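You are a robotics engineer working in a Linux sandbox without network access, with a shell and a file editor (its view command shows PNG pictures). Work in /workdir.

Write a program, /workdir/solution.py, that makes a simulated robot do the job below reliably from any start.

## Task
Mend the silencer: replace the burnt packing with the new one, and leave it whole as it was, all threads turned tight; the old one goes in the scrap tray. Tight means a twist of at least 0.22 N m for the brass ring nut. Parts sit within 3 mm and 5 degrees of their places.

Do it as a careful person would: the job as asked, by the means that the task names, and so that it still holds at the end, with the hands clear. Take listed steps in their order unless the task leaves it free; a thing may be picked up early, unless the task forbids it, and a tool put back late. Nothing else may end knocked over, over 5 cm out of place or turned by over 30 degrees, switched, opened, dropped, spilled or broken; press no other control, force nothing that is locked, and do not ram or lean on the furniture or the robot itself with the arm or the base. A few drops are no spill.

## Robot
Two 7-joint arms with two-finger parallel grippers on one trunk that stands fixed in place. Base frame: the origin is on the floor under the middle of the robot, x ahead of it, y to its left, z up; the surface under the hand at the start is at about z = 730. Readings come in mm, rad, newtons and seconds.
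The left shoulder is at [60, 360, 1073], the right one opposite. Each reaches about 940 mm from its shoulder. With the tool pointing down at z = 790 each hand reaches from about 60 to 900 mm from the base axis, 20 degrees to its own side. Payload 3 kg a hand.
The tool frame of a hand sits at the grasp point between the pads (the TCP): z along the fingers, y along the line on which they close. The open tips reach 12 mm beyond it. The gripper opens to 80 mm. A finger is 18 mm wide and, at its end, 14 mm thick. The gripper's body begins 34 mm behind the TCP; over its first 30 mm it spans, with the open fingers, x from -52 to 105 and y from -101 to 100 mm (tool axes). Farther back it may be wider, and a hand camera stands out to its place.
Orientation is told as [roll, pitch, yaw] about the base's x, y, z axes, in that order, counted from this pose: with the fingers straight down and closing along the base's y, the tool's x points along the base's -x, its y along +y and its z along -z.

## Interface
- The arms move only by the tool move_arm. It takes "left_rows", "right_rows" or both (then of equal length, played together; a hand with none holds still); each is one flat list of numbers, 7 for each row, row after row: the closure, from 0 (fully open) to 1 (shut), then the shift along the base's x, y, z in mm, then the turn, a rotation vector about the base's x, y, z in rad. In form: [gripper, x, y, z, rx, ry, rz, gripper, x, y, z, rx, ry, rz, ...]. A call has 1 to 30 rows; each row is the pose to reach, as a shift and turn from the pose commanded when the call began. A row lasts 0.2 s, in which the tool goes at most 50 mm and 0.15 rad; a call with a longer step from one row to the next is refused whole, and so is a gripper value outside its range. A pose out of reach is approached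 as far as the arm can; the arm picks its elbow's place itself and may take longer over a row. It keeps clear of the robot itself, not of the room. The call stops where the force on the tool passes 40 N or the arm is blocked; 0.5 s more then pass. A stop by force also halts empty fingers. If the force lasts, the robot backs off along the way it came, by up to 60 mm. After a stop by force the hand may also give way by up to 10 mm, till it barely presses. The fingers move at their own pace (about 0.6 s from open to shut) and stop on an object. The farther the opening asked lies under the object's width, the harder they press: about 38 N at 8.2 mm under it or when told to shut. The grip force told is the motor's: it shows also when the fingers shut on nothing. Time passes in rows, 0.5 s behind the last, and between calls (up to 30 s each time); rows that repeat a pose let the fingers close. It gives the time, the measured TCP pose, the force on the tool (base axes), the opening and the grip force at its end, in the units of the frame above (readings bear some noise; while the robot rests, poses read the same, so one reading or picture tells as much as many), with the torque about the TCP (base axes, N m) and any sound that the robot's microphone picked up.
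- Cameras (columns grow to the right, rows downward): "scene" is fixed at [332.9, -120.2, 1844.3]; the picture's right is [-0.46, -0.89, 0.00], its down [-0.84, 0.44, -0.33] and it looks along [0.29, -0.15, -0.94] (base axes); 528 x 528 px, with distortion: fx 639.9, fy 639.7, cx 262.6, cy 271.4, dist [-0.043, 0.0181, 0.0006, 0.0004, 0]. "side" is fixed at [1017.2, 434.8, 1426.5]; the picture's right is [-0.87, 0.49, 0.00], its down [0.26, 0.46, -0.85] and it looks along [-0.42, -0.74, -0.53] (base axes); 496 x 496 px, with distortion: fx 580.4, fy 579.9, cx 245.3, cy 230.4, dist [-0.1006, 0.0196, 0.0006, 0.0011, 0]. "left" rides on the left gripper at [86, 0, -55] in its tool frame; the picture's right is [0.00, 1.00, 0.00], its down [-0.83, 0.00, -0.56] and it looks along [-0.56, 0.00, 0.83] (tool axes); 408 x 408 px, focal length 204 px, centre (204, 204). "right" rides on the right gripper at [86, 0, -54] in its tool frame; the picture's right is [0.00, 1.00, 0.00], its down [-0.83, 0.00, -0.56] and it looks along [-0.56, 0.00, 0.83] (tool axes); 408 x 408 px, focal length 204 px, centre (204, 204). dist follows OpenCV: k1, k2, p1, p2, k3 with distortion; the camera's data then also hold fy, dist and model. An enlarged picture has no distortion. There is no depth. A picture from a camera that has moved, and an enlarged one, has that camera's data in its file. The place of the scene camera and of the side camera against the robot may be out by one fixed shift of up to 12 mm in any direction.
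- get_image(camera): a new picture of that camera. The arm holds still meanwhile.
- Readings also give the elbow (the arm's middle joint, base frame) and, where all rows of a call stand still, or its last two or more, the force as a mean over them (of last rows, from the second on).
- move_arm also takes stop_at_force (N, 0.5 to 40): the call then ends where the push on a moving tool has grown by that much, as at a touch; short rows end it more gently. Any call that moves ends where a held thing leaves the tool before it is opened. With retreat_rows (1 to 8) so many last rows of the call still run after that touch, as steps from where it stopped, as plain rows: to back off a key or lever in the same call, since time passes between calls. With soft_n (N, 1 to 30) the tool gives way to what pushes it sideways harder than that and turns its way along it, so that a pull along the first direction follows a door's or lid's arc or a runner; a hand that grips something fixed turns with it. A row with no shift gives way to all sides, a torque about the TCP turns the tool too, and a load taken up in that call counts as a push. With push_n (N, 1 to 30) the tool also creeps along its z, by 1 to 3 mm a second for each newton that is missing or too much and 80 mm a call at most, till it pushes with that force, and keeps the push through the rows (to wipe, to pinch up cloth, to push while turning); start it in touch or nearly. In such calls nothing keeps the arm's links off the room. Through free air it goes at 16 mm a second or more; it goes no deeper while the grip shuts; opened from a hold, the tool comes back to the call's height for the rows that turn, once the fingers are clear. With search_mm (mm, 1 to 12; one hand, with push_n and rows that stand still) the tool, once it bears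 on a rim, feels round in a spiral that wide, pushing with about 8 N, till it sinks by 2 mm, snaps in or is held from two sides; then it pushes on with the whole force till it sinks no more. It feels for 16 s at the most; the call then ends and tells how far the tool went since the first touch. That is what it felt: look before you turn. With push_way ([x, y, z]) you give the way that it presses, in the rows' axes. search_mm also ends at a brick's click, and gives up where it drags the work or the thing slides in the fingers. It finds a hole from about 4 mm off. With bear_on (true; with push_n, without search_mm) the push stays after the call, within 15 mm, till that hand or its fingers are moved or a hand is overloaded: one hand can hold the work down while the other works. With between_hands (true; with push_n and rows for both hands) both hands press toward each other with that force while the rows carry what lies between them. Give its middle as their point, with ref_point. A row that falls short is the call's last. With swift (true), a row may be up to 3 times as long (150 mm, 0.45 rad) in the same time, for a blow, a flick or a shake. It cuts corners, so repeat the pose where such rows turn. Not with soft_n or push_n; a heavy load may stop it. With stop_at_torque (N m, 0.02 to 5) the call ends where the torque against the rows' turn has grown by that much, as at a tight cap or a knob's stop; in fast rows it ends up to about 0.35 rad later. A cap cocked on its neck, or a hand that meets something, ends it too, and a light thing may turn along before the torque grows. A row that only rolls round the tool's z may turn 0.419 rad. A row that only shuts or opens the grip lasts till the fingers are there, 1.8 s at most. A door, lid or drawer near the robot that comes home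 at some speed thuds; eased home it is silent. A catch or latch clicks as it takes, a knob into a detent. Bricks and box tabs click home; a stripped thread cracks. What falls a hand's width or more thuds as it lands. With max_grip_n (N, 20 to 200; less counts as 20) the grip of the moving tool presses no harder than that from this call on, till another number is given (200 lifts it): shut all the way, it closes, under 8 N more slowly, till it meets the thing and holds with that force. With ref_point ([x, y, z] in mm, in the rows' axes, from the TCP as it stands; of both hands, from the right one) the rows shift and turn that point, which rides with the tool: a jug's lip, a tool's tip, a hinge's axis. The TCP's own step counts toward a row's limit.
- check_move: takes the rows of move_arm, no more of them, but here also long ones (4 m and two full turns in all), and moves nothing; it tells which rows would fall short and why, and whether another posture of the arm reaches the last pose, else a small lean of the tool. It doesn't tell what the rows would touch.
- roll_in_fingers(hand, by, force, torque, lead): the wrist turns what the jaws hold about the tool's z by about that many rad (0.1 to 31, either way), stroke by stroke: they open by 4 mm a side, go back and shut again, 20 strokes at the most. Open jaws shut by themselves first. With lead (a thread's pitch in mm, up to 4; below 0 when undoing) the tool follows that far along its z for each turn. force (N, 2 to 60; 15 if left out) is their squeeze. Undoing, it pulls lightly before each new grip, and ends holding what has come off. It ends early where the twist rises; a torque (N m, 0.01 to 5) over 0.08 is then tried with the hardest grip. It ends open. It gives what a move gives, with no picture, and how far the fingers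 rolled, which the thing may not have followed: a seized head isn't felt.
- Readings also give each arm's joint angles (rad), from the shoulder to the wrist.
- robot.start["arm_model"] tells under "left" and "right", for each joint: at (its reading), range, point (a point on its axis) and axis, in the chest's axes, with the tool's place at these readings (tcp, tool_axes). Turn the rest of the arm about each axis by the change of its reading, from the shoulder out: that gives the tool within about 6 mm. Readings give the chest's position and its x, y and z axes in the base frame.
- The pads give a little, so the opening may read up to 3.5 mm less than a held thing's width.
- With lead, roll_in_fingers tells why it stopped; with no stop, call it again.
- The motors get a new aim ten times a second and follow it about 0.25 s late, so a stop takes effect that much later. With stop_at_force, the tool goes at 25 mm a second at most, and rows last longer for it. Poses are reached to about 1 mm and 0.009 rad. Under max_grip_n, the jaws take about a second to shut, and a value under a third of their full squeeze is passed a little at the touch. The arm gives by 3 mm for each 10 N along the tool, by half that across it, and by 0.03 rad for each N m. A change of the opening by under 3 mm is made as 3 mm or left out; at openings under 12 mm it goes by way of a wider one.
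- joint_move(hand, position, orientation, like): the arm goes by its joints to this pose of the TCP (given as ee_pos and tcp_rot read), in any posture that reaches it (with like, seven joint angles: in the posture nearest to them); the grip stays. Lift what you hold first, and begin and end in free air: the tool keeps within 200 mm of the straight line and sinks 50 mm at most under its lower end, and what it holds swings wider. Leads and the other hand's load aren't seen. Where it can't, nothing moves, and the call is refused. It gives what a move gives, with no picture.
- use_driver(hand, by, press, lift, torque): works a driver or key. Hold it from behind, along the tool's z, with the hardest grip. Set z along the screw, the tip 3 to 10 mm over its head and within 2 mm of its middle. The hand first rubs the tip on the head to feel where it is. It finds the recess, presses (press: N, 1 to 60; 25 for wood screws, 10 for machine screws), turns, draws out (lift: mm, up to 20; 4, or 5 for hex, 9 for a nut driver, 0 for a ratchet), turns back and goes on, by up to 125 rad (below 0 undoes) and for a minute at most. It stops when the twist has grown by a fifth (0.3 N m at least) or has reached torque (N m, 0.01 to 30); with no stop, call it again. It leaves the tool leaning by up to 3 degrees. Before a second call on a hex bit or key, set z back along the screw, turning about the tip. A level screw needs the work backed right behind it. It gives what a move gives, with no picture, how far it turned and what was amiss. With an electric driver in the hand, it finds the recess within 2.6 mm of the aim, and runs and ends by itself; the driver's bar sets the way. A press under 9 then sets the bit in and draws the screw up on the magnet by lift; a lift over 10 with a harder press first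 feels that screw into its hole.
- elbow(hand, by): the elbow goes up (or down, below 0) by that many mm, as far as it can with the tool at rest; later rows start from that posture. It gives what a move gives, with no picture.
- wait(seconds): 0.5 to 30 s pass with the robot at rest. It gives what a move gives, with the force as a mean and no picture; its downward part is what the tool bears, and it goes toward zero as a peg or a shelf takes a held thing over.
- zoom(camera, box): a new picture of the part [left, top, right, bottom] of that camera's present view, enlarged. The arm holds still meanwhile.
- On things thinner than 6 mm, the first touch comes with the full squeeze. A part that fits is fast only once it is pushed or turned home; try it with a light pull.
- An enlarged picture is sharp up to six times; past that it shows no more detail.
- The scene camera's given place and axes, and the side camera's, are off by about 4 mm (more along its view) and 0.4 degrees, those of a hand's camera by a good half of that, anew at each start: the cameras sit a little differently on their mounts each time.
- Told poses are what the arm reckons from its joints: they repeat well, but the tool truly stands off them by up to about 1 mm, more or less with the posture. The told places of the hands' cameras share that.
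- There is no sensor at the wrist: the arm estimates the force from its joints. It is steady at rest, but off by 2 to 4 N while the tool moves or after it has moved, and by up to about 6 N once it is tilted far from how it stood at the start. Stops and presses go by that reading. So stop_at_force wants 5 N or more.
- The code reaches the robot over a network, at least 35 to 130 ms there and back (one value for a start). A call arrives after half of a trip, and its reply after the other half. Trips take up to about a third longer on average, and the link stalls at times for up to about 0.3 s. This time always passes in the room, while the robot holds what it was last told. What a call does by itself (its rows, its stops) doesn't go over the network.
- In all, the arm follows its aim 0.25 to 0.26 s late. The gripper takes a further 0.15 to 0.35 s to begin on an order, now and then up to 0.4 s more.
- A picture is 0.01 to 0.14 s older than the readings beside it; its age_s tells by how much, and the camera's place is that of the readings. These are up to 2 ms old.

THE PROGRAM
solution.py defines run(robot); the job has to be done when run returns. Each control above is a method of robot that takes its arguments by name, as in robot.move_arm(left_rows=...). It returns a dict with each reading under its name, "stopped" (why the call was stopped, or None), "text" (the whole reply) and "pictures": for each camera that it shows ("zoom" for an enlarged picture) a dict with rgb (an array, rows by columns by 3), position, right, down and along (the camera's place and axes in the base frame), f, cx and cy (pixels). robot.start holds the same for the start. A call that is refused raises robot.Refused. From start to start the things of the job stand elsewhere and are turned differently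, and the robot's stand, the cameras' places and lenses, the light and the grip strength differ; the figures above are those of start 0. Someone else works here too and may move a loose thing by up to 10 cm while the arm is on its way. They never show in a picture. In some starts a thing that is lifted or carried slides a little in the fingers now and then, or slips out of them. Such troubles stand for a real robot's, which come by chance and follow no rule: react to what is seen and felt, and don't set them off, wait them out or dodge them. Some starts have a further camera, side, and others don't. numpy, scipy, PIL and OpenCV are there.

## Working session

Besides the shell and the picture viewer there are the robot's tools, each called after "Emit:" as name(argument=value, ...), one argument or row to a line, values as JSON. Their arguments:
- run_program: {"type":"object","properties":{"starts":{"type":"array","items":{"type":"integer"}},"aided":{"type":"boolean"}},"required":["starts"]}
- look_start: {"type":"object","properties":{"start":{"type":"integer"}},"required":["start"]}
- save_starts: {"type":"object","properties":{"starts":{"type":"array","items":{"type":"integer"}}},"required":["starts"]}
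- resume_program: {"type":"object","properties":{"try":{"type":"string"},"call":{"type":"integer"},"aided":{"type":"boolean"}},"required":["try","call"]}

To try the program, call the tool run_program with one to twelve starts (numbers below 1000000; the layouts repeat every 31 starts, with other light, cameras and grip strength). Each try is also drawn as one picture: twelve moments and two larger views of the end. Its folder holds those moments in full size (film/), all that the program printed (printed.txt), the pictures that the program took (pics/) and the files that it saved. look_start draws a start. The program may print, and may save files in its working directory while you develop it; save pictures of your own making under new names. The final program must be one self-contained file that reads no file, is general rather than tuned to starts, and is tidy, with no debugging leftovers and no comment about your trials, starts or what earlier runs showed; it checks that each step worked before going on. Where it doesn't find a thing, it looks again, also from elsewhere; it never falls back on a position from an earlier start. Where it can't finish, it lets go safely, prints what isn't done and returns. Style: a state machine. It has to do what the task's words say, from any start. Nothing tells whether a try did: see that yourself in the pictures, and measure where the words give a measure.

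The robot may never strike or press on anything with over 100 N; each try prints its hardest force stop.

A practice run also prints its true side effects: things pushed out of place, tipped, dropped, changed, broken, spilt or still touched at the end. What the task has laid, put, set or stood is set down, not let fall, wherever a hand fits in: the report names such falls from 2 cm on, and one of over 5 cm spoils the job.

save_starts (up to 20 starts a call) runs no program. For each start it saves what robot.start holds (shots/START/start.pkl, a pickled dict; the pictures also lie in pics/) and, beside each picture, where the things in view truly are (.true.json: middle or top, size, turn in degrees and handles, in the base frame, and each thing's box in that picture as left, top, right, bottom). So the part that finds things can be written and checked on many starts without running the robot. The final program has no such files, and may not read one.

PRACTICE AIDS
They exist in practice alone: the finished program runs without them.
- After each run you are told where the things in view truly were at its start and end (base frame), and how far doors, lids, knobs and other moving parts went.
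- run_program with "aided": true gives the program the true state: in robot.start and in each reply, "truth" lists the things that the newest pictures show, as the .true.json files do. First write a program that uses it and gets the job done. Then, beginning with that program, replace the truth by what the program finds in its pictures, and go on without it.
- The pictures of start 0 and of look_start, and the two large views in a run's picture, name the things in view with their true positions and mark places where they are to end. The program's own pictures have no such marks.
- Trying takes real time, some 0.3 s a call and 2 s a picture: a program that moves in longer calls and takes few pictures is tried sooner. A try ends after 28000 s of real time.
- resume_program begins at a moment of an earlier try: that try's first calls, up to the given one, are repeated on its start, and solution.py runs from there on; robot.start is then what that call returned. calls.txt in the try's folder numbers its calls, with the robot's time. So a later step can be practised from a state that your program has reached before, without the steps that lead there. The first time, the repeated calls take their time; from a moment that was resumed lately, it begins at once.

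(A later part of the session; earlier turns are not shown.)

```bash
cd /workdir; cat dev/src/30_bench.py; cat dev/ed.py dev/t18.py dev/t21.py dev/c_drop.py dev/c_flip.py
```

```text
# ---------------------------------------------------------------------------------------------
# The bench: where it is bare, what stands on it, and how high the hand has to stay above it
# ---------------------------------------------------------------------------------------------

# Where a part may go.
TUBE, TRAY, BENCH = "tube", "tray", "bench"
LYING, OVERTURNED = "on its side on the bench", "upside down on the tube"
CELL = 3.0
CORNER = np.array([150.0, -900.0])
CELLS = np.stack(np.meshgrid(np.arange(CORNER[0], 1200, CELL), np.arange(CORNER[1], 900, CELL),
                             indexing="ij"), -1)
LOW_CLUTTER, TALL_CLUTTER, CLUTTER_SLOPE = 60.0, 300.0, 4.0


def lookup(grid, points):
    """A grid's values under points (..., 2 or 3)."""
    index = ((points[..., :2] - CORNER) / CELL + 0.5).astype(np.int32)
    return grid[np.clip(index[..., 0], 0, grid.shape[0] - 1), np.clip(index[..., 1], 0, grid.shape[1] - 1)]


def distance_to(mask):
    return ndimage.distance_transform_edt(~mask) * CELL


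def near_segment(a, b, radius):
    """The cells within radius of the line from a to b."""
    x, y = CELLS[:, :1, 0] - a[0], CELLS[:1, :, 1] - a[1]
    dx, dy = b[0] - a[0], b[1] - a[1]
    share = np.clip((x * dx + y * dy) / max(dx * dx + dy * dy, 1e-9), 0, 1)
    return (x - share * dx) ** 2 + (y - share * dy) ** 2 < radius ** 2


@dataclass
class Tray:
    centre: np.ndarray
    along: np.ndarray

    def depth_of(self, points):
        """How far inside the rim points lie."""
        offset = points[..., :2] - self.centre[:2]
        return np.minimum(TRAY_LENGTH / 2 - np.abs(offset @ self.along[:2]),
                          TRAY_WIDTH / 2 - np.abs(offset @ np.cross(UP, self.along)[:2]))


class Bench:
    def __init__(self):
        self.level = BENCH_LEVEL
        self.foot = None  # where the tube's axis meets the bench
        self.tray = None
        self.stack = [OLD, SLEEVE, CAP, NUT]  # what is on the tube, from the bottom up
        self.poses = {}
        self.snags = []  # the (TCP, tool axes) at which a part couldn't be taken or set down
        self.green = np.zeros(CELLS.shape[:2], bool)  # seen as bare bench
        self.known = self.green.copy()  # bare, or under the silencer, the tray or a part
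        self.inland = np.zeros(CELLS.shape[:2])  # the distance from the bench's edge or a big thing
        self.from_plate = self.from_beyond = None  # the distances from these
        self.clutter = np.full(CELLS.shape[:2], TALL_CLUTTER, np.float32)

    def set_foot(self, foot):
        self.foot, self.level = foot, foot[2]
        self.poses.update({part: self.seat(part) for part in self.stack})

    def seat(self, part):
        return Pose(self.foot + SEAT[part] * UP)

    def on_tube(self, pose):
        """Whether a part at this pose is on the tube, or has caught on its end."""
        return bool(flat_distance(pose.centre, self.foot) < (60 if pose.centre[2] > self.level + 120 else 15))

    def seated(self, part):
        """Whether a part of the stack is where it belongs; the nut may be anywhere on its thread."""
        pose = self.poses[part]
        above = pose.centre[2] - self.level - SEAT[part]
        return (above < 2.2 + THREAD_LENGTH * (part is NUT) and flat_distance(pose.centre, self.foot) < 6
                and pose.lean < 0.07 and (part not in ONE_WAY or pose.axis[2] > 0))

    def note(self, part, pose):
        """Enter where a part is; None if that isn't known."""
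        self.poses.pop(part, None)
        if part in self.stack:
            self.stack.remove(part)
        if pose is not None:
            self.poses[part] = pose
            if self.on_tube(pose):
                self.stack.append(part)
                self.stack.sort(key=lambda p: self.poses[p].centre[2] + p.length / 2)

    def over_tray(self, part):
        return part in self.poses and bool(self.tray.depth_of(self.poses[part].centre) > 0)

    def in_tray(self, part):
        """Whether a part stands or lies on the tray's floor."""
        if not self.over_tray(part):
            return False
        pose = self.poses[part]
        return bool(self.tray.depth_of(spine(part, pose)).min() > part.radius / 2
                    and not 0.12 < pose.lean < math.pi / 2 - 0.12
                    and pose.centre[2] - half_height(part, pose.axis) < self.level + TRAY_FLOOR + 8)

    def posts(self, but):
        """The upright things that may hide a part from a camera."""
        posts = [(*self.foot[:2], TUBE_RADIUS - 0.5, self.level, self.level + TUBE_TOP),
                 (*self.foot[:2], 24.0, self.level, self.level + COLLAR_TOP)]
        for part, pose in self.poses.items():
            nested = but is not None and SLEEVE in (part, but) and {part, but} & {OLD, NEW} and part in self.stack
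            if part is not but and pose.lean < 0.3 and not nested:
                low, high = pose.centre[2] + np.array(part.wall)
                posts.append((*pose.centre[:2], part.radius - 0.5, low, high))
        return posts

    def places(self, step, around=None, within=math.inf):
        """A grid of points on the bench's plane."""
        x, y = np.mgrid[300:1150:step, -850:850:step].reshape(2, -1)
        points = np.column_stack([x, y, np.full(len(x), self.level)])
        return points if around is None else points[flat_distance(points, around) < within]

    def likely_feet(self, view):
        """Where a view seems to show the silencer: nut over cap over sleeve over a red plate."""
        feet = self.places(3)
        feet = feet[view.tint("yellow", feet + (14, 0, TUBE_TOP)) > 0.3]
        axes = np.tile(UP, (len(feet), 1))
        ring = heading(np.arange(16) * math.pi / 8)

        def share(tint, radius, height):
            return view.tint(tint, feet[:, None] + radius * ring + height * UP).mean(1)

        wall = skin(SLEEVE, feet + SEAT[SLEEVE] * UP, axes, view.eye)
        scores = (share("yellow", 14, TUBE_TOP) * share("blue", 24, SEAT[CAP] + 6)
                  * share("red", 40, 8) * (share("bench", 80, 0) + 0.05)
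                  * (1 - view.tint("red", wall).mean(1)) * (1 - view.tint("blue", wall).mean(1)))
        found = []
        while len(found) < 3 and len(feet) and scores.max() > 0.01:
            found.append(feet[scores.argmax()])
            scores[flat_distance(feet, found[-1]) < 40] = 0
        return found

    def likely_poses(self, view, part, around=None, leaning=False):
        """Where a view seems to show a part that is on the tube or stands or lies on the bench,
        or else one that leans on something or has caught on the tube's end; anywhere, or only
        around a place."""
        places = self.places(4 if part is NUT else 5, around, math.inf if around is None else 45)
        free = (lookup(self.inland, places) > 0) & (flat_distance(places, self.foot) > part.radius + 15)
        for other, pose in self.poses.items():
            if other is not part and other not in self.stack and other.radius > part.bore:
                free &= flat_distance(places, pose.centre) > other.radius
        places = places[free]
        places[:, 2] += (PLATE_FACE * (lookup(self.from_plate, places) == 0)
                         + TRAY_FLOOR * (self.tray.depth_of(places) > 0))
        ring = heading(np.arange(24) * math.pi / 12)
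        if leaning:
            axes = np.vstack([math.cos(lean) * UP + math.sin(lean) * ring for lean in np.arange(1, 6) * 0.26])
        else:
            axes = np.vstack([UP, ring[:12]])
        if not part.ends_alike:
            axes = np.vstack([axes, -axes])
        posts = self.posts(part)
        rim = 0.7 * part.radius * heading(np.arange(3) * 2.1)

        def tinted(points):
            return points[view.tint(part.tint, points[:, None] + rim, posts).max(1) > 0.3]

        heights = np.arange(SEAT[part], TUBE_TOP + part.length / 2 + 3, 2)
        threaded = self.foot + np.outer(heights, UP)
        caught = np.zeros((0, 3))
        if leaning and flat_distance(around, self.foot) < 60:
            near = self.places(5, self.foot, 10 + max(part.radius / 2, part.length / 4))
            caught = tinted(np.vstack([near + height * UP for height in heights[:-21:-2]]))
        centres = [np.vstack([tinted(places + half_height(part, axis) * UP), caught,
                              threaded[:len(threaded) * int(abs(axis[2]) > 0.8)]]) for axis in axes]
        axes = np.repeat(axes, [len(c) for c in centres], 0)
        return likely_poses(view, part, np.vstack(centres), axes, posts, 2.0 if around is None else 0.4)

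    def find_tray(self, view, posts=()):
        """Look for a yellow rectangle of the tray's size; whether there was one."""
        points = np.dstack([CELLS, np.full(CELLS.shape[:2], self.level + 0.8 * TRAY_RIM)])
        evidence = (2 * view.tint("yellow", points, posts, hidden=0.5) - 1).astype(np.float32)
        offsets = np.moveaxis(np.mgrid[-38:39, -38:39], 0, -1) * CELL
        best, tray = 0.0, None
        for along in heading(np.radians(np.arange(0, 180, 3))):
            depth = Tray(np.zeros(3), along).depth_of(offsets)
            inside, around = depth > 0, (depth < 0) & (depth > -12)
            kernel = (inside / inside.sum() - around / around.sum()).astype(np.float32)
            match = cv2.filter2D(evidence, -1, kernel)
            if match.max() > best:
                best = match.max()
                tray = Tray(at_height(CELLS.reshape(-1, 2)[match.argmax()], self.level), along)
        if best > 1.0:
            self.tray = tray
        return best > 1.0

    def chart(self, views):
        """Note where the views show bare bench, and bound the height of everything else."""
        points = np.dstack([CELLS, np.full(CELLS.shape[:2], self.level)])
        for view in views:
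            steep = view.eye[2] - self.level > 0.6 * flat_distance(points, view.eye)
            self.green |= ndimage.binary_opening(steep & (view.tint("bench", points) > 0.5), iterations=2)
        from_tube = flat_distance(CELLS, self.foot)
        self.from_plate = distance_to((from_tube < PLATE_RADIUS) & ~self.green | (from_tube < 40))
        known = self.known | self.green | (from_tube < PLATE_RADIUS + 8)
        if self.tray is not None:
            known |= self.tray.depth_of(CELLS) > -10
        for part, pose in self.poses.items():
            known |= near_segment(*spine(part, pose)[[0, -1]], part.radius + 8)
        labels, _ = ndimage.label(distance_to(distance_to(known) > 7) > 7)
        known = labels == lookup(labels, self.foot)
        self.known |= known

        # Between the robot and the bench's front edge there is only air.
        bearing = np.round(np.degrees(np.arctan2(CELLS[..., 1], CELLS[..., 0]))).astype(int) + 90
        reach = np.linalg.norm(CELLS, axis=-1)
        edge = np.full(181, np.inf)
        np.minimum.at(edge, bearing[known], reach[known])
        depth = distance_to(known | (reach < np.where(np.isinf(edge), 0, edge)[bearing] + CELL))
        wide = distance_to(depth > 45) < 60
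        self.from_beyond = distance_to(wide & (depth > 0))
        self.inland = distance_to(wide | ~ndimage.binary_fill_holes(distance_to(distance_to(known) > 45) > 45))
        self.clutter = np.minimum(CLUTTER_SLOPE * depth, np.where(wide, TALL_CLUTTER, LOW_CLUTTER))
        self.clutter = self.clutter.astype(np.float32)

    def heights(self, margin, but=None, tube_margin=None):
        """The top of what stands within margin of each cell, leaving one part out. tube_margin
        holds for what is narrower than that part and on the tube, where the fingers pass close."""
        size = 2 * round(margin / CELL) + 1
        grid = cv2.dilate(self.clutter, cv2.getStructuringElement(cv2.MORPH_ELLIPSE, (size, size)))
        if self.tray is not None:
            depth = self.tray.depth_of(CELLS)
            grid[(depth > -margin) & (grid < TRAY_FLOOR)] = TRAY_FLOOR
            grid[(np.abs(depth - 2) < margin + 4) & (grid < TRAY_RIM)] = TRAY_RIM
        grid[(self.from_plate <= margin) & (grid < PLATE_TOP)] = PLATE_TOP
        tube_margin = margin if tube_margin is None else tube_margin
        blocks = [(self.foot, self.foot, COLLAR_RADIUS + tube_margin, COLLAR_TOP),
                  (self.foot, self.foot, TUBE_RADIUS + tube_margin, TUBE_TOP)]
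        for part, pose in self.poses.items():
            if part is but:
                continue
            room = margin
            if part in self.stack and but is not None:
                room = tube_margin if part.radius < but.radius else max(margin, 5)
            blocks.append((*spine(part, pose)[[0, -1]], part.radius + room,
                           pose.centre[2] + half_height(part, pose.axis) - self.level))
        for a, b, radius, top in blocks:
            grid[near_segment(a, b, radius) & (grid < top)] = top
        return grid + self.level

    def parking_places(self, part, radius, shoulder):
        """(place, cost) of the best few bare places of this radius for a part: near the silencer,
        in easy reach and with nothing below the way there, but away from the bench's edges and
        from whatever the hand could knock."""
        heights = self.heights(0, part) - self.level
        places = self.places(12, self.foot, 400)
        rooms = distance_to(heights > 1)
        room, from_tall = lookup(rooms, places), lookup(distance_to(heights > 70), places)
        inland, reach = lookup(self.inland, places), flat_distance(places, shoulder)
        ways = np.linspace(self.foot, places, 20)
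        crossed = (lookup(rooms, ways) < part.radius + 10) & (lookup(self.from_plate, ways) > part.radius + 10)
        costs = (0.1 * flat_distance(places, self.foot) + 0.3 * np.maximum(130 - inland, 0)
                 + 0.5 * np.maximum(125 - from_tall, 0) + 0.6 * np.maximum(radius + 55 - room, 0)
                 + 0.3 * np.maximum(reach - 740, 0) + 0.3 * np.maximum(480 - reach, 0)
                 + 4 * np.sum(crossed, 0))
        costs[(inland < 55) | (room < radius + 12)] = np.inf
        found = []
        while len(found) < 4 and np.isfinite(costs.min()):
            found.append((places[costs.argmin()], costs.min()))
            costs[flat_distance(places, found[-1][0]) < 45] = np.inf
        return found

    def tray_places(self, part):
        """(place, cost) of the free places on the tray's floor."""
        room = distance_to(self.heights(0, part) > self.level + TRAY_FLOOR + 1)
        places = [(self.tray.centre + shift * self.tray.along + TRAY_FLOOR * UP, abs(shift))
                  for shift in (0, -28, 28)]
        return [(place, cost) for place, cost in places if lookup(room, place) > part.radius + 5]

    def ways_out(self, part):
        """Level shifts, the best first, that meet nothing and leave a part with more room."""
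        pose = self.poses[part]
        bottom = pose.centre[2] - half_height(part, pose.axis)
        rooms = np.minimum(distance_to(self.heights(0, part) > bottom + 9), self.inland)
        shifts = heading(np.arange(24) * math.pi / 12)[:, None] * np.arange(0, 95, 5.0)[:, None]
        room = lookup(rooms, shifts[:, :, None] + spine(part, pose)).min(-1)
        free = np.minimum.accumulate(room, 1) > min(room[0, 0], part.radius) - CELL
        gains = np.where(free, np.minimum(room, 80) - room[0, 0] - 0.1 * np.linalg.norm(shifts, axis=-1), 0)
        return [shifts[way, gains[way].argmax()] for way in np.argsort(-gains.max(1)) if gains[way].max() > 4]

    def goal_poses(self, part, goal, shoulder):
        """(pose, cost) pairs for a part at a goal."""
        if goal == OVERTURNED:
            return [(Pose(self.seat(part).centre + 3.5 * (part is CAP) * UP, -UP), 0.0)]
        if goal == TUBE:
            places = [(Pose(self.seat(part).centre + THREAD_LENGTH * (part is NUT) * UP), 0.0)]
        elif goal == LYING:
            places = [(Pose(place + part.radius * UP, unit(np.cross(UP, place - shoulder))), cost)
                      for place, cost in self.parking_places(part, max(part.radius, part.length / 2), shoulder)]
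        else:
            places = self.tray_places(part) if goal == TRAY else self.parking_places(part, part.radius, shoulder)
            places = [(Pose(place + part.length / 2 * UP), cost) for place, cost in places]
        if part in ONE_WAY and goal == TUBE:
            return places
        extra = 500 if part in ONE_WAY and goal == BENCH else 0
        return places + [(Pose(pose.centre, -pose.axis), cost + extra) for pose, cost in places]
def sub(f,a,b,n=1):
    f='/workdir/dev/src/'+f; s=open(f).read(); assert s.count(a)>=1,(f,a); open(f,'w').write(s.replace(a,b,n))
def cut(f,a,b,new):
    f='/workdir/dev/src/'+f; s=open(f).read(); i=s.index(a); j=s.index(b,i) if b else len(s); open(f,'w').write(s[:i]+new+s[j:])
from common import *
class Fake:
    class Refused(Exception): pass
    def __init__(s,d): s.start=d
    def check_move(s,**k): return {'text':''}
def setup(s):
    d=start(s); T=truths(s); v=View(d['pictures']['scene']); v.bench_tone=v.find_bench_tone()
    b=Bench(); c=at_height(T['brass ring nut']['centre'],730); v.set_mount(np.append(c-b.likely_feet(v)[0],[0,0,0])); b.set_foot(c)
    b.find_tray(v); vs=[v]
    for k in('side','left','right'):
        if k not in d['pictures']: continue
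        w=View(d['pictures'][k]); t=w.find_bench_tone()
        if t is not None: w.bench_tone=t; vs.append(w)
    b.chart(vs)
    b.note(NEW,Pose(np.array(T['new packing']['centre']))); b.chart([])
    arm=Arm(Fake(d),'left' if c[1]>0 else 'right'); neutral(arm,c+270*UP)
    job=Job.__new__(Job); job.arm,job.bench=arm,b
    return job
def neutral(arm,p):
    bear=arm.bearing(p); tool=tool_at(bear); q=np.array([[bear*arm.chain.axes[0][2],0.5,0,1.5,0,1.0,0]])
    q=list(arm.chain.follow(q,[(p[None],tool[None])]*30))[-1][0][0]
    arm.joints,arm.tcp,arm.tool=q,p,tool
def go(arm,p): arm.joints,arm.tcp,arm.tool=p.above
def desc(arm,p):
    z=p.tool[:,2]; q=p.above[0]; e=arm.chain.place(q[None])[0][0,3]
    return 'c%3.0f z%.0f tilt%.2f%s dir%4.1f el%4.0f q567 %s'%(p.cost,p.tcp[2],math.acos(np.clip(-z[2],-1,1)),'^' if p.tool[2,0]>0.01 else ' ',math.atan2(z[1],z[0]) if z[2]>-.999 else 0,e[1],q[4:].round(1))
def move(job,part,goal,noise=0.0,rng=np.random.default_rng(0)):
    arm,b=job.arm,job.bench; job.part,job.goal=part,goal; G=grips_on(part); pose=b.poses[part]
    for snug in(False,True):
        take=job.plan(pose,G,Postures(arm,b,part,G,[(pose,0)],snug=snug))
        if take: break
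    else: return 'NO TAKE',None
    t=desc(arm,take); held=pose.moved(take.tool.T,-take.tool.T@take.tcp); go(arm,take); b.note(part,None)
    held=Pose(held.centre+noise*rng.normal(size=3),unit(held.axis+0.012*noise*rng.normal(size=3)))
    put=job.plan(pose,grip_as_held(held))
    if not put: return t+' NO PUT',None
    go(arm,put); b.note(part,put.pose); t+=' -> '+desc(arm,put)+' '+job.goal+' up%+.0f'%put.pose.axis[2]+' aside %.0f'%arm.elbow_aside()
    if arm.elbow_aside()>25 or abs(arm.joints[6])>1: neutral(arm,at_height(arm.tcp,1000))
    return t,put
if __name__=='__main__':
  for s in map(int,sys.argv[1:]):
    job=setup(s); b=job.bench; t0=time.time(); print('start',s,b.foot.round(),b.poses[NEW].centre.round(),b.tray.centre.round())
    for part,goal in((NUT,BENCH),(CAP,BENCH),(SLEEVE,BENCH),(OLD,TRAY),(NEW,TUBE),(SLEEVE,TUBE),(CAP,TUBE),(NUT,TUBE)):
        t0=time.time(); t,put=move(job,part,goal); print('  ',part.name[:8].ljust(8),t,'%.1fs'%(time.time()-t0))
        if not put: break
from t19 import *
import common
RUNS={}
for f in sorted(glob.glob('/workdir/runs/0[12]*/shots.pkl')):
    r=f.split('/')[-2]
    if int(r[:3])>=19: RUNS[int(r.split('start')[1])%31]=r
def job_of(s): return from_run(RUNS[s],s) if s in RUNS else setup(s)
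def to_tube(job,part,n=5,noise=0.7):
    b=job.bench; out=[]
    for k in range(n):
        t,put=move(job,part,TUBE,noise); out.append(t)
        if not put: return False,out
        if b.on_tube(put.pose) and (put.pose.axis[2]>0.9 or part not in ONE_WAY): return True,out
    return False,out
if __name__=='__main__':
  for s in map(int,sys.argv[1:]):
    for part,upto in((CAP,2),(NUT,3)):
        job=job_of(s); b=job.bench; late(job,upto); t0=time.time()
        b.note(part,Pose(b.poses[part].centre,-UP) if part is CAP else Pose(b.seat(part).centre,-UP))
        ok,out=to_tube(job,part); print(s,part.name,'OK' if ok else 'FAIL',len(out),'%.0fs'%(time.time()-t0))
        for t in out: print('     ',t)

# practice drops: the fingers open for a moment while a part is carried
_R={}
def _around(r,name,k):
    job=_S['job']; key=[a for a in k if a.endswith('_rows')]
    if 'rng' not in _R:
        _R['rng']=np.random.default_rng(int(abs(r.start['left_ee_pos'][0]*10+r.start['right_ee_pos'][1]*1000))); _R['n']=0
    rng=_R['rng']
    if name=='move_arm' and job and job.held is not None and _R['n']<MOST_INJECT and len(k[key[0]])>=7*8 and rng.random()<P_DROP.get(_S['state'],0)*P_PART.get(job.part,1):
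        rows=np.array(k[key[0]]).reshape(-1,7); n=rng.integers(0,len(rows)-3); rows=rows[:n+4]
        rows[n:,0]=1-(2*job.part.radius+7)/80; _R['n']+=1
        r.move_arm(**{**k,key[0]:[float(x) for x in rows.ravel()]})
        rep=r.move_arm(**{key[0]:[1.0,0,0,0,0,0,0]}); rep['stopped']='INJECTED DROP'
        E('INJECT',job.part.name,_S['state'],'from',r1(rep[key[0][:-5]+'_ee_pos'],0))
        return rep
    return getattr(r,name)(**k)
INJECT['around']=_around
MOST_INJECT=4; P_DROP=dict(carry=0.4,lift=0.05,set_down=0.05); P_PART={}

# practice: the cap and the nut are first turned upside down on the tube, to be put right again
_F=dict(done=set(),now=None); _decide=Job.decide; _plan=Job.plan
def _d(self):
    b=self.bench
    for p in ONE_WAY:
        if b.stack==MENDED[:MENDED.index(p)+1] and p not in _F['done'] and len(b.poses)==5 and b.poses[p].axis[2]>0.9:
            _F['done'].add(p); _F['now']=p; E('FLIP',p.name)
    p=_F['now']
    if p in b.poses:
        if b.poses[p].axis[2]>-0.9: self.part,self.goal,self.posture=p,OVERTURNED,None; return self.reach
        _F['now']=None; E('FLIPPED',p.name)
    return _decide(self)
def _p(self,pose,grips,source=None):
    if _F['now'] is not self.part: return _plan(self,pose,grips,source)
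    for goal in dict.fromkeys((self.goal,LYING)):
        t=Postures(self.arm,self.bench,self.part,grips,self.bench.goal_poses(self.part,goal,self.arm.shoulder),PLANNED_DROP if source else MOST_DROP)
        for q in (ways_to_take(grips,source,t) if source else t.rehearsed(0))[:8]:
            if self.arm.reaches(q.tcp,q.tool,q.rise): self.goal=goal; return q
_d.__name__='decide'; Job.decide=_d; Job.plan=_p
```

```bash
cd /workdir; cat dev/src/20_view.py; cat dev/harness.py
```

```text
# ---------------------------------------------------------------------------------------------
# Seeing
# ---------------------------------------------------------------------------------------------

# Tones are (brightness, red over green, blue over green) on a log scale. A tint is the range of
# tones that a thing has, counted from the tone of the bench in the same camera.
TINTS = {
    "bench": ((-1.2, -0.08, -0.08), (1.0, 0.058, 0.058)),
    "blue": ((-1.5, -1.0, 0.28), (1.5, 0.03, 1.5)),
    "yellow": ((-1.2, 0.10, -2.0), (1.5, 0.46, -0.22)),
    "red": ((-1.5, 0.42, -0.10), (1.5, 2.0, 0.30)),
    "white": ((-0.1, 0.085, -0.08), (2.0, 0.24, 0.12)),
    "black": ((-2.5, 0.13, -0.10), (-0.3, 0.36, 0.20)),
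    "steel": ((-0.7, -0.02, 0.03), (0.7, 0.30, 0.17)),
}
TINT_SOFTNESS = np.array([0.3, 0.04, 0.04])
USUAL_BENCH_TONE = np.array([4.45, -0.14, -0.16])


class View:
    """A picture with its camera. hand: (TCP, tool axes, opening) if the camera rides on one."""

    def __init__(self, picture, hand=None, mount=np.zeros(6), bench_tone=USUAL_BENCH_TONE):
        rgb = np.asarray(picture["rgb"], np.float32)
        self.size = np.array(rgb.shape[1::-1])
        self.focal = np.array([picture["f"], picture.get("fy", picture["f"])], float)
        self.middle = np.array([picture["cx"], picture["cy"]], float) - 0.5
        self.dist = picture.get("dist")
        self.hand = hand
        axes = np.array([picture[k] for k in ("right", "down", "along")], float).T
        self.told = np.array(picture["position"], float), Rotation.from_matrix(axes).as_matrix()
        self.set_mount(mount)
        red, green, blue = np.moveaxis(np.log(rgb + 14), -1, 0)
        self.tones = np.dstack([(red + green + blue) / 3, 0.9 * (red - green), 0.9 * (blue - green)])
        self.smooth = cv2.GaussianBlur(self.tones, (0, 0), 1.2)
        self.bench_tone = bench_tone

    def find_bench_tone(self):
        """The tone of the green that lies before the robot; None if too little of it shows."""
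        x, y = np.mgrid[450:950:8, -650:650:8].reshape(2, -1)
        points = np.column_stack([x, y, np.full(len(x), BENCH_LEVEL)])
        pixels = self.project(points)
        tones = sample(self.smooth, pixels)[self.shows(points, pixels)]
        tones = tones[(np.abs(tones[:, 1] - tones[:, 2]) < 0.3) & (tones[:, 1] + tones[:, 2] < -0.15)]
        if len(tones) < 200:
            return None
        green = tones[:, 1] + tones[:, 2]
        return np.median(tones[green < np.percentile(green, 20) + 0.07], 0)

    def set_mount(self, mount):
        """Correct the told camera by a shift and a turn, in tool axes for a hand camera."""
        tool = np.eye(3) if self.hand is None else self.hand[1]
        self.eye = self.told[0] + tool @ mount[:3]
        self.axes = turn(tool @ mount[3:]) @ self.told[1]

    def project(self, points):
        local = (points - self.eye) @ self.axes
        xy = local[..., :2] / np.maximum(local[..., 2:], 1.0)
        if self.dist is not None:
            k1, k2, p1, p2 = self.dist[:4]
            x, y = np.clip(xy[..., 0], -1, 1), np.clip(xy[..., 1], -1, 1)
            r2 = x * x + y * y
            gain = 1 + k1 * r2 + k2 * r2 * r2
            xy = np.stack([x * gain + 2 * p1 * x * y + p2 * (r2 + 2 * x * x),
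                           y * gain + 2 * p2 * x * y + p1 * (r2 + 2 * y * y)], -1)
        return xy * self.focal + self.middle

    def scale_at(self, point):
        """Pixels per mm."""
        return self.focal[0] / max((point - self.eye) @ self.axes[:, 2], 20.0)

    def shows(self, points, pixels, posts=()):
        """Whether points are in the picture and hidden neither by the hand nor by the posts."""
        shown = np.all((pixels > 2) & (pixels < self.size - 3), -1)
        shown &= (points - self.eye) @ self.axes[:, 2] > 15
        if self.hand is not None:
            tcp, tool, opening = self.hand
            local, eye = (points - tcp) @ tool, (self.eye - tcp) @ tool
            local[..., 1] = np.abs(local[..., 1])
            half = opening / 2
            for low, high in (((-10, half - 1.5, -12), (10, half + 16, 13)),
                              ((-12, half + 2, -40), (12, half + 30, -6)),
                              ((-60, -110, -120), (22, 110, -33))):
                shown &= ~behind_box(local, eye, low, high)
        for post in posts:
            shown &= ~behind_post(points, self.eye, post)
        return shown

    def edges(self, shape, centres, axes, spacing, posts=()):
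        """Outline points, their pixels, the edges' normals in the picture, and which show."""
        points, tangents, shown = outline(shape, centres, axes, self.eye, spacing)
        pixels = self.project(points)
        along = unit(self.project(points + 0.2 * tangents) - pixels)
        normals = np.stack([-along[..., 1], along[..., 0]], -1)
        return points, pixels, normals, shown & self.shows(points, pixels, posts)

    def tint(self, name, points, posts=(), hidden=0.0):
        """How well the picture has this tint (0 to 1) where it shows the points."""
        pixels = self.project(points)
        low, high = TINTS[name]
        tones = sample(self.smooth, pixels) - self.bench_tone
        inside = np.clip(np.minimum(tones - low, high - tones) / TINT_SOFTNESS + 0.5, 0, 1).min(-1)
        return np.where(self.shows(points, pixels, posts), inside, hidden)

    def tint_share(self, shape, centres, axes, posts=()):
        """For N poses, the share of what shows of the shape that has its tint."""
        tint = self.tint(shape.tint, skin(shape, centres, axes, self.eye), posts, np.nan)
        return np.nansum(tint, 1) / np.maximum(np.sum(~np.isnan(tint), 1), 0.4 * tint.shape[1])

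    def edge_share(self, shape, centres, axes, posts=()):
        """For N poses, roughly the share of the outline that lies on edges."""
        _, pixels, normals, shown = self.edges(shape, centres, axes, shape.radius / 2.5, posts)
        across = sample(self.smooth, pixels + normals) - sample(self.smooth, pixels - normals)
        along = normals[..., ::-1] * (1, -1)
        along = sample(self.smooth, pixels + along) - sample(self.smooth, pixels - along)
        across, along = (np.linalg.norm(d * (1, 2, 2), axis=-1) for d in (across, along))
        strength = np.maximum(across - along, 0) / (across + 0.06)
        return np.sum(strength * shown, 1) / np.maximum(shown.sum(1), 0.3 * shown.shape[1])


def sample(image, pixels):
    """The image's values at pixel positions (..., 2)."""
    flat = pixels.reshape(-1, 2).astype(np.float32)
    flat = np.vstack([flat, np.zeros((-len(flat) % 1024, 2), np.float32)]).reshape(-1, 1024, 2)
    values = cv2.remap(image, flat, None, cv2.INTER_LINEAR, borderMode=cv2.BORDER_REPLICATE)
    count = pixels.size // 2
    return values.reshape(-1, *image.shape[2:])[:count].reshape(pixels.shape[:-1] + image.shape[2:])


STRIP = 48


def edge_strips(view, shape, pose, reach, posts):
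    """Edge strength on a strip across each outline point, and how a change of the pose
    (shift, turn) or of the camera's mount (shift, turn) moves the point along its strip."""
    scale = view.scale_at(pose.centre)
    points, pixels, normals, shown = (
        a[0] for a in view.edges(shape, pose.centre[None], pose.axis[None], 2.0, posts))
    points, pixels, normals = points[shown], pixels[shown], normals[shown]
    if not len(points):
        return np.zeros((0, 2 * STRIP + 1)), np.zeros((0, 12)), 1.0
    step = max(0.5, reach * scale / STRIP)
    across = np.arange(-STRIP, STRIP + 1)[None, :, None, None] * step
    along = np.linspace(-1, 1, 7)[None, None, :, None] * max(2.0, 0.9 * scale)
    tangents = normals[:, ::-1] * (1, -1)
    grid = pixels[:, None, None] + across * normals[:, None, None] + along * tangents[:, None, None]
    blur = max(1.0, 1.1 / step)
    slope = ndimage.gaussian_filter1d(sample(view.tones, grid).mean(2), blur, axis=1, order=1)
    strength = np.linalg.norm(slope, axis=-1) * blur
    strength /= strength + 2.5 * np.median(strength) + 0.004
    gradient = np.stack([np.sum((view.project(points + 0.1 * e) - pixels) * normals, -1)
                         for e in np.eye(3)], -1) * 10 / step
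    tool = np.eye(3) if view.hand is None else view.hand[1]
    motion = np.hstack([gradient, np.cross(points - pose.centre, gradient),
                        -gradient @ tool, -np.cross(points - view.eye, gradient) @ tool])
    return strength, motion, step


def read_strips(strength, offsets):
    """Strip values at offsets (K, M) from the strips' middles."""
    where = np.clip(offsets + STRIP, 0, 2 * STRIP - 1e-3)
    index = where.astype(int)
    rows = np.arange(len(strength))
    return strength[rows, index] + (where - index) * (strength[rows, index + 1] - strength[rows, index])


def spread(shift, tilt=0.0, axes=np.eye(3), mount=(0,) * 6):
    """The doubt about a pose, as rows of (shift, turn, mount shift, mount turn)."""
    rows = np.zeros((12, 12))
    rows[:3, :3] = (axes * shift).T
    rows[3:6, 3:6] = (axes * tilt).T
    rows[6:, 6:] = np.diag(mount)
    return rows[np.abs(rows).sum(1) > 0]


@dataclass
class Fit:
    pose: Pose
    support: float
    count: int
    mount: np.ndarray


def fit(sights, pose, doubt, mount=None):
    """Lay outlines on the edges of the pictures.

    sights: (view, shape, the shape's height over pose.centre, posts that may hide it).
    Fit.support is the share of the outline that lies on an edge.
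    """
    random = np.random.default_rng(0)
    mount = np.zeros(6) if mount is None else mount.copy()
    total = np.zeros(len(doubt))
    lever = max(shape.length / 2 + abs(height) for _, shape, height, _ in sights)
    wide = 2.5 * max(np.linalg.norm(doubt * np.repeat([1, lever, 1, 150], 3), axis=1))
    support, count = 0.0, 0
    for reach, width in ((wide + 2, 1.0), (wide / 3 + 1.5, 0.25), (1.5, 0.0), (1.5, 0.0)):
        strips = []
        for view, shape, height, posts in sights:
            part = Pose(pose.centre + height * pose.axis, pose.axis)
            strength, motion, _ = edge_strips(view, shape, part, reach, posts)
            motion[:, 3:6] += np.cross(height * pose.axis, motion[:, :3])
            strips.append((strength, motion))
        strength = np.vstack([s for s, _ in strips])
        motion = np.vstack([m for _, m in strips]) @ doubt.T
        count = len(strength)
        if count < 12:
            return Fit(pose, 0.0, count, mount)
        if width:
            best = search_strips(strength, motion, total, width, random)
        else:
            best, support = settle_strips(strength, motion, total)
        total += best
        change = best @ doubt
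        pose = Pose(pose.centre + change[:3], turn(change[3:6]) @ pose.axis)
        if doubt[:, 6:].any():
            mount += change[6:]
            for view, *_ in sights:
                view.set_mount(mount)
    return Fit(pose, support, count, mount)


def search_strips(strength, motion, total, width, random):
    """The change, in units of the doubt, that puts most of the outline on edges."""
    strength = strength - ndimage.gaussian_filter1d(strength, 8, axis=1)
    trials = random.normal(size=(1500, len(total))) * width
    trials[0] = 0
    for blur in (3.0, 2.2, 1.5, 1.0, 0.7, 0.5):
        smooth = ndimage.gaussian_filter1d(strength, blur, axis=1)
        scores = read_strips(smooth, trials @ motion.T).mean(1) - 0.001 * np.sum((trials + total) ** 2, 1)
        elite = trials[np.argsort(-scores)[:30]]
        stiffness = motion.T @ motion / len(motion) / blur ** 2 + np.eye(len(total)) / (0.4 * width) ** 2
        noise = random.normal(size=(690, len(total))) @ np.linalg.cholesky(np.linalg.inv(stiffness)).T
        trials = np.vstack([elite, np.tile(elite, (23, 1)) + noise])
    return elite[0]


def settle_strips(strength, motion, total):
    """Least squares on each strip's nearest edge; also gives the share of points that have one."""
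    left, middle, right = strength[:, :-2], strength[:, 1:-1], strength[:, 2:]
    peak = (middle > left) & (middle >= right) & (middle > 0.42)
    places = np.arange(1 - STRIP, STRIP) + (right - left) / np.maximum(2 * (2 * middle - left - right), 1e-6)
    rows = np.arange(len(strength))
    change = np.zeros(len(total))
    for width in (3.5, 2.5, 2.0, 2.0):
        misses = places - (motion @ change)[:, None]
        weights = peak * middle ** 2 * np.exp(-0.5 * np.minimum(misses / width, 8) ** 2)
        nearest = weights.argmax(1)
        weighted = motion * weights[rows, nearest, None] / 8
        change = np.linalg.solve(weighted.T @ motion + np.eye(len(total)),
                                 weighted.T @ places[rows, nearest] - total)
    return change, float(np.mean(peak[rows, nearest] & (np.abs(misses[rows, nearest]) < 3)))


def likely_poses(view, shape, centres, axes, posts=(), turned=2.0):
    """The best few of many poses, by tint and edges. Two of them are at the same place only if
    their axes are turned against each other by more than this angle."""
    tint = np.concatenate([view.tint_share(shape, centres[i:i + 20000], axes[i:i + 20000], posts)
                           for i in range(0, len(centres), 20000)] or [[]])
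    keep = np.argsort(-tint)[:min(12000, np.sum(tint > 0.3))]
    if not len(keep):
        return []
    centres, axes = centres[keep], axes[keep]
    scores = tint[keep] * view.edge_share(shape, centres, axes, posts)
    found = []
    while len(found) < 6 and scores.max() > 0.1:
        best = scores.argmax()
        found.append(Pose(centres[best], axes[best]))
        scores[(flat_distance(centres, centres[best]) < 0.6 * shape.radius)
               & (np.abs(axes @ axes[best]) > math.cos(turned))] = 0
    return found


# ======================= dev harness =======================
import pickle, time as _time, traceback, json as _json
INJECT = {}
#CONFIG
_N={'brass ring nut':NUT,'blue end cap':CAP,'silencer sleeve':SLEEVE,'new packing':NEW,'burnt packing':OLD}
_LOG=open('log.txt','w'); _T={}; _S=dict(n=0,t=0,job=None,tray=None,pic=None,rel=None,state='',k=0,side='right'); _SHOTS=[]
def L(*a): print(_S['n'],'%.0fs'%_S['t'],*a,file=_LOG,flush=True)
def E(*a): L('!!',*a); print(_S['n'],*a)
def r1(v,k=1): return [round(float(x),k) for x in v]
class _Robot:
    def __init__(s,r): s.r=r; s.start=r.start; s.Refused=r.Refused; s.truth(r.start)
    def truth(s,rep):
        job=_S['job']
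        for t in rep.get('truth') or []:
            if t['name']=='scrap tray':
                c=np.array(t.get('centre') or t['top'])[:2]
                if _S['tray'] is not None and np.linalg.norm(c-_S['tray'])>20: E('TRAY MOVED',_S['tray'],c,_S['state'])
                _S['tray']=c
            if 'centre' not in t or t['name'] not in _N: continue
            key=_N.get(t['name'],t['name']); c=np.array(t['centre'],float); old=_T.get(key)
            inhand=job and job.part is key and (job.held is not None or _S['state'] in('unscrew','tighten','release','recover'))
            if old is not None and not inhand and np.linalg.norm(old['centre']-c)>4 and t['name']!='scrap tray': E('MOVED',t['name'],old['centre'],c,'tilt',t['tilt'],_S['state'],'tcp',job.arm and r1(job.arm.tcp,0))
            _T[key]=dict(t,centre=c,n=_S['n'])
            if job and job.part is key and job.held is not None and job.arm.side+'_ee_pos' in rep:
                a=job.arm; R=Rotation.from_euler('xyz',rep[a.side+'_tcp_rot']).as_matrix()@FINGERS_DOWN
                rel=R.T@(c-rep[a.side+'_ee_pos'])
                if _S['rel'] is not None and np.linalg.norm(rel-_S['rel'])>2.5: (L if _S['state']=='release' else E)('SLID',t['name'],r1(_S['rel'],0),r1(rel,0),'at',c,'tilt',t['tilt'],_S['state'])
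                _S['rel']=rel
        if job and job.held is None: _S['rel']=None
    def __getattr__(s,name):
        def call(**k):
            job=_S['job']
            if INJECT.get('call'): INJECT['call'](s,name,k)
            _S['n']+=1
            rep=(INJECT.get('around') or (lambda r,name,k:getattr(r,name)(**k)))(s.r,name,k); _S['t']=rep.get('t',_S['t'])
            h=k.get('hand') or ('left' if 'left_rows' in k else 'right' if 'right_rows' in k else _S['side']); 
            opts={a:b for a,b in k.items() if not a.endswith('rows')}
            if h+'_ee_pos' in rep:
                _S['side']=h
                ex=[l[:160] for l in rep['text'].split('\n') if any(w in l for w in('out of reach','heard','rolled','strokes','went','search','felt','sank'))]
                L('  ',name,len(k.get(h+'_rows',[]))//7,opts,rep[h+'_ee_pos'],rep[h+'_tcp_rot'],'F',rep[h+'_wrist_force'],'w',rep[h+'_width'],'q7',rep[h+'_joint angles'][6],'el',r1(rep[h+'_elbow'],0),(rep['stopped'] or '').replace('the force on the tool changed by as much as was asked','TOUCH')[:200],ex or '')
                if any('out of reach' in e or 'heard' in e for e in ex): E(_S['state'],[e[:90] for e in ex])
                if 'passed its limit' in (rep['stopped'] or '') or 'blocked' in (rep['stopped'] or ''): E(_S['state'],rep['stopped'][:110])
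            elif name=='check_move':
                if 'fall short' in rep['text']: L('  ',name,rep['text'][:140].replace('\n',' '))
            else: L('  ',name,opts)
            s.truth(rep); return rep
        return call
_fit=fit; _view_of=Camera.view_of
def _vo(s,picture):
    v=_view_of(s,picture); v.picture=picture; v.call=_S['n']; return v
Camera.view_of=_vo
def fit(sights,pose,doubt,mount=None):
    f=_fit(sights,pose,doubt,mount); view,shape,h,posts=sights[0]
    t=_T.get(shape); err=t and r1(f.pose.centre+h*f.pose.axis-t['centre'])
    L('     fit',shape.name,'sup %.2f n %d'%(f.support,f.count),r1(f.pose.centre),'lean %.1f'%math.degrees(math.acos(np.clip(f.pose.axis[2],-1,1))),'ERR',err,t and t['tilt'],
      'tint %.2f'%view.tint_share(shape,(f.pose.centre+h*f.pose.axis)[None],f.pose.axis[None],posts)[0],*(['mount',r1(f.mount,3)] if doubt[:,6:].any() else []))
    _SHOTS.append(dict(call=view.call,state=_S['state'],part=shape.name,guess=(pose.centre,pose.axis),doubt=doubt,found=(f.pose.centre,f.pose.axis),support=f.support,posts=posts,h=h,truth=t))
    return f
_VIEWS={}
_vo2=Camera.view_of
def _vo3(s,picture):
    v=_vo2(s,picture); _VIEWS[(_S['n'],s.name)]=v; v.mount=s.mount; return v
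Camera.view_of=_vo3
def _wrap(name):
    f=getattr(Job,name)
    def g(self):
        _S['state']=name
        if name=='make_room': E('make_room',self.part.name)
        L('==',name,self.part and self.part.name,self.goal)
        if INJECT.get('state'): INJECT['state'](self,name)
        try: return f(self)
        except Setback as e: L('!! setback',e); raise
    g.__name__=name; setattr(Job,name,g)
for _n in 'survey calibrate map_bench decide search reach make_room grasp lift carry align set_down release straighten unscrew tighten inspect finish recover give_up'.split(): _wrap(_n)
def run(robot):
    job=Job(_Robot(robot)); _S['job']=job
    try: job.run()
    except Exception: print(traceback.format_exc()[-1500:])
    print('t',_S['t'],'calls',_S['n'],'cpu',round(_time.process_time()),'setbacks',job.setbacks)
    b=job.bench
    pickle.dump(dict(fits=_SHOTS,views={k:dict(pic=v.picture,hand=v.hand,mount=v.mount,tone=v.bench_tone) for k,v in _VIEWS.items()},
        bench=dict(foot=b.foot,tray=b.tray and (b.tray.centre,b.tray.along),green=b.green,known=b.known)),open('shots.pkl','wb'))
```

```bash
cd /workdir; tail -40 solution.py; ls runs | tail -12; cat dev/t19.py; cat dev/lg.sh
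```

```text
import numpy as np, math
def run(robot):
    s=robot.start; p=np.array(s['right_ee_pos']); print(p,s['right_tcp_rot'],s['right_joint angles'],s['right_elbow'])
    d=np.array([-150,-20,1130-p[2]]); rows=[]
    for k in range(1,9): rows+=[0.0,0,0,d[2]*k/8,0,0,0]
    for k in range(1,7): rows+=[0.0,d[0]*k/6,d[1]*k/6,d[2],0,0,0]
    r=robot.move_arm(right_rows=[float(x) for x in rows]); print(r['text'])
    p=np.array(r['right_ee_pos']); b=math.atan2(p[1]+360,p[0]-60)
    r=robot.joint_move(hand='right',position=p.tolist(),orientation=[0,0,b],like=[b,0.3,0,1.6,0,1.2,0]); print(r['text'])
023_start123
024_start118
025_start118
025_start9
026_start2
026_start26
026_start29
027_start21
027_start22
027_start26
027_start9
028_start21
from t18 import *
def from_run(run,s):
    d=start(s%31 if s>39 else s); T=truths(s%31 if s>39 else s); P=pickle.load(open(f'/workdir/runs/{run}/shots.pkl','rb'))['bench']
    b=Bench(); b.set_foot(P['foot']); b.tray=Tray(*P['tray']); b.green=P['green']; b.known=P['known']
    b.note(NEW,Pose(np.array(T['new packing']['centre']))); b.chart([]); c=b.foot
    arm=Arm(Fake(d),'left' if c[1]>0 else 'right'); neutral(arm,c+270*UP)
    job=Job.__new__(Job); job.arm,job.bench=arm,b
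    return job
def late(job,upto):
    b=job.bench
    for p in (NUT,CAP,SLEEVE,OLD,NEW): b.note(p,None)
    b.note(OLD,Pose(b.tray.centre+60*UP))
    for p in MENDED[:upto]: b.note(p,b.seat(p))
    for p in MENDED[upto:]: b.note(p,b.goal_poses(p,BENCH,job.arm.shoulder)[0][0])
if __name__=='__main__':
    job=from_run('026_start29',29); b=job.bench; arm=job.arm; late(job,3)
    b.note(CAP,Pose(b.seat(CAP).centre+3.5*UP,-UP)); part=CAP; G=grips_on(part)
    S=Postures(arm,b,part,G,[(b.poses[part],0)]); T=Postures(arm,b,part,G,b.goal_poses(part,TUBE,arm.shoulder),MOST_DROP)
    for g in range(len(G.costs)):
        if abs(G.tools[g][2,2])<0.01: print(g,G.tcps[g],G.tools[g][:,2].round(1),G.costs[g].round(),np.isfinite(S.costs[g]).sum(),np.isfinite(T.costs[g,:24]).sum(), [ (round(p.cost),desc(arm,p)) for p in S.rehearsed(g)][:2])
    print(move(job,CAP,TUBE)[0])
    im=np.clip((b.heights(0)-730)*1.2,0,255).astype(np.uint8)[::-1,::-1]; cv2.imwrite('t.png',cv2.resize(im,None,fx=2,fy=2,interpolation=0))
#!/bin/bash
# lg.sh run from to : compact log
awk -v a=$2 -v b=$3 '$1>=a && $1<=b' /workdir/runs/$1/log.txt | sed -e 's/move_arm//; s/, /,/g; s/ {} / /; s/  */ /g; s/.max_grip_n.: 40.0/G/; s/.stop_at_force.: /F/; s/; the commanded pose.*//; s/stopped in row/row/; s/ (right hand)//; s/ (left hand)//' | grep -v "zoom {\|get_image {" | cut -c1-${4:-190}
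```

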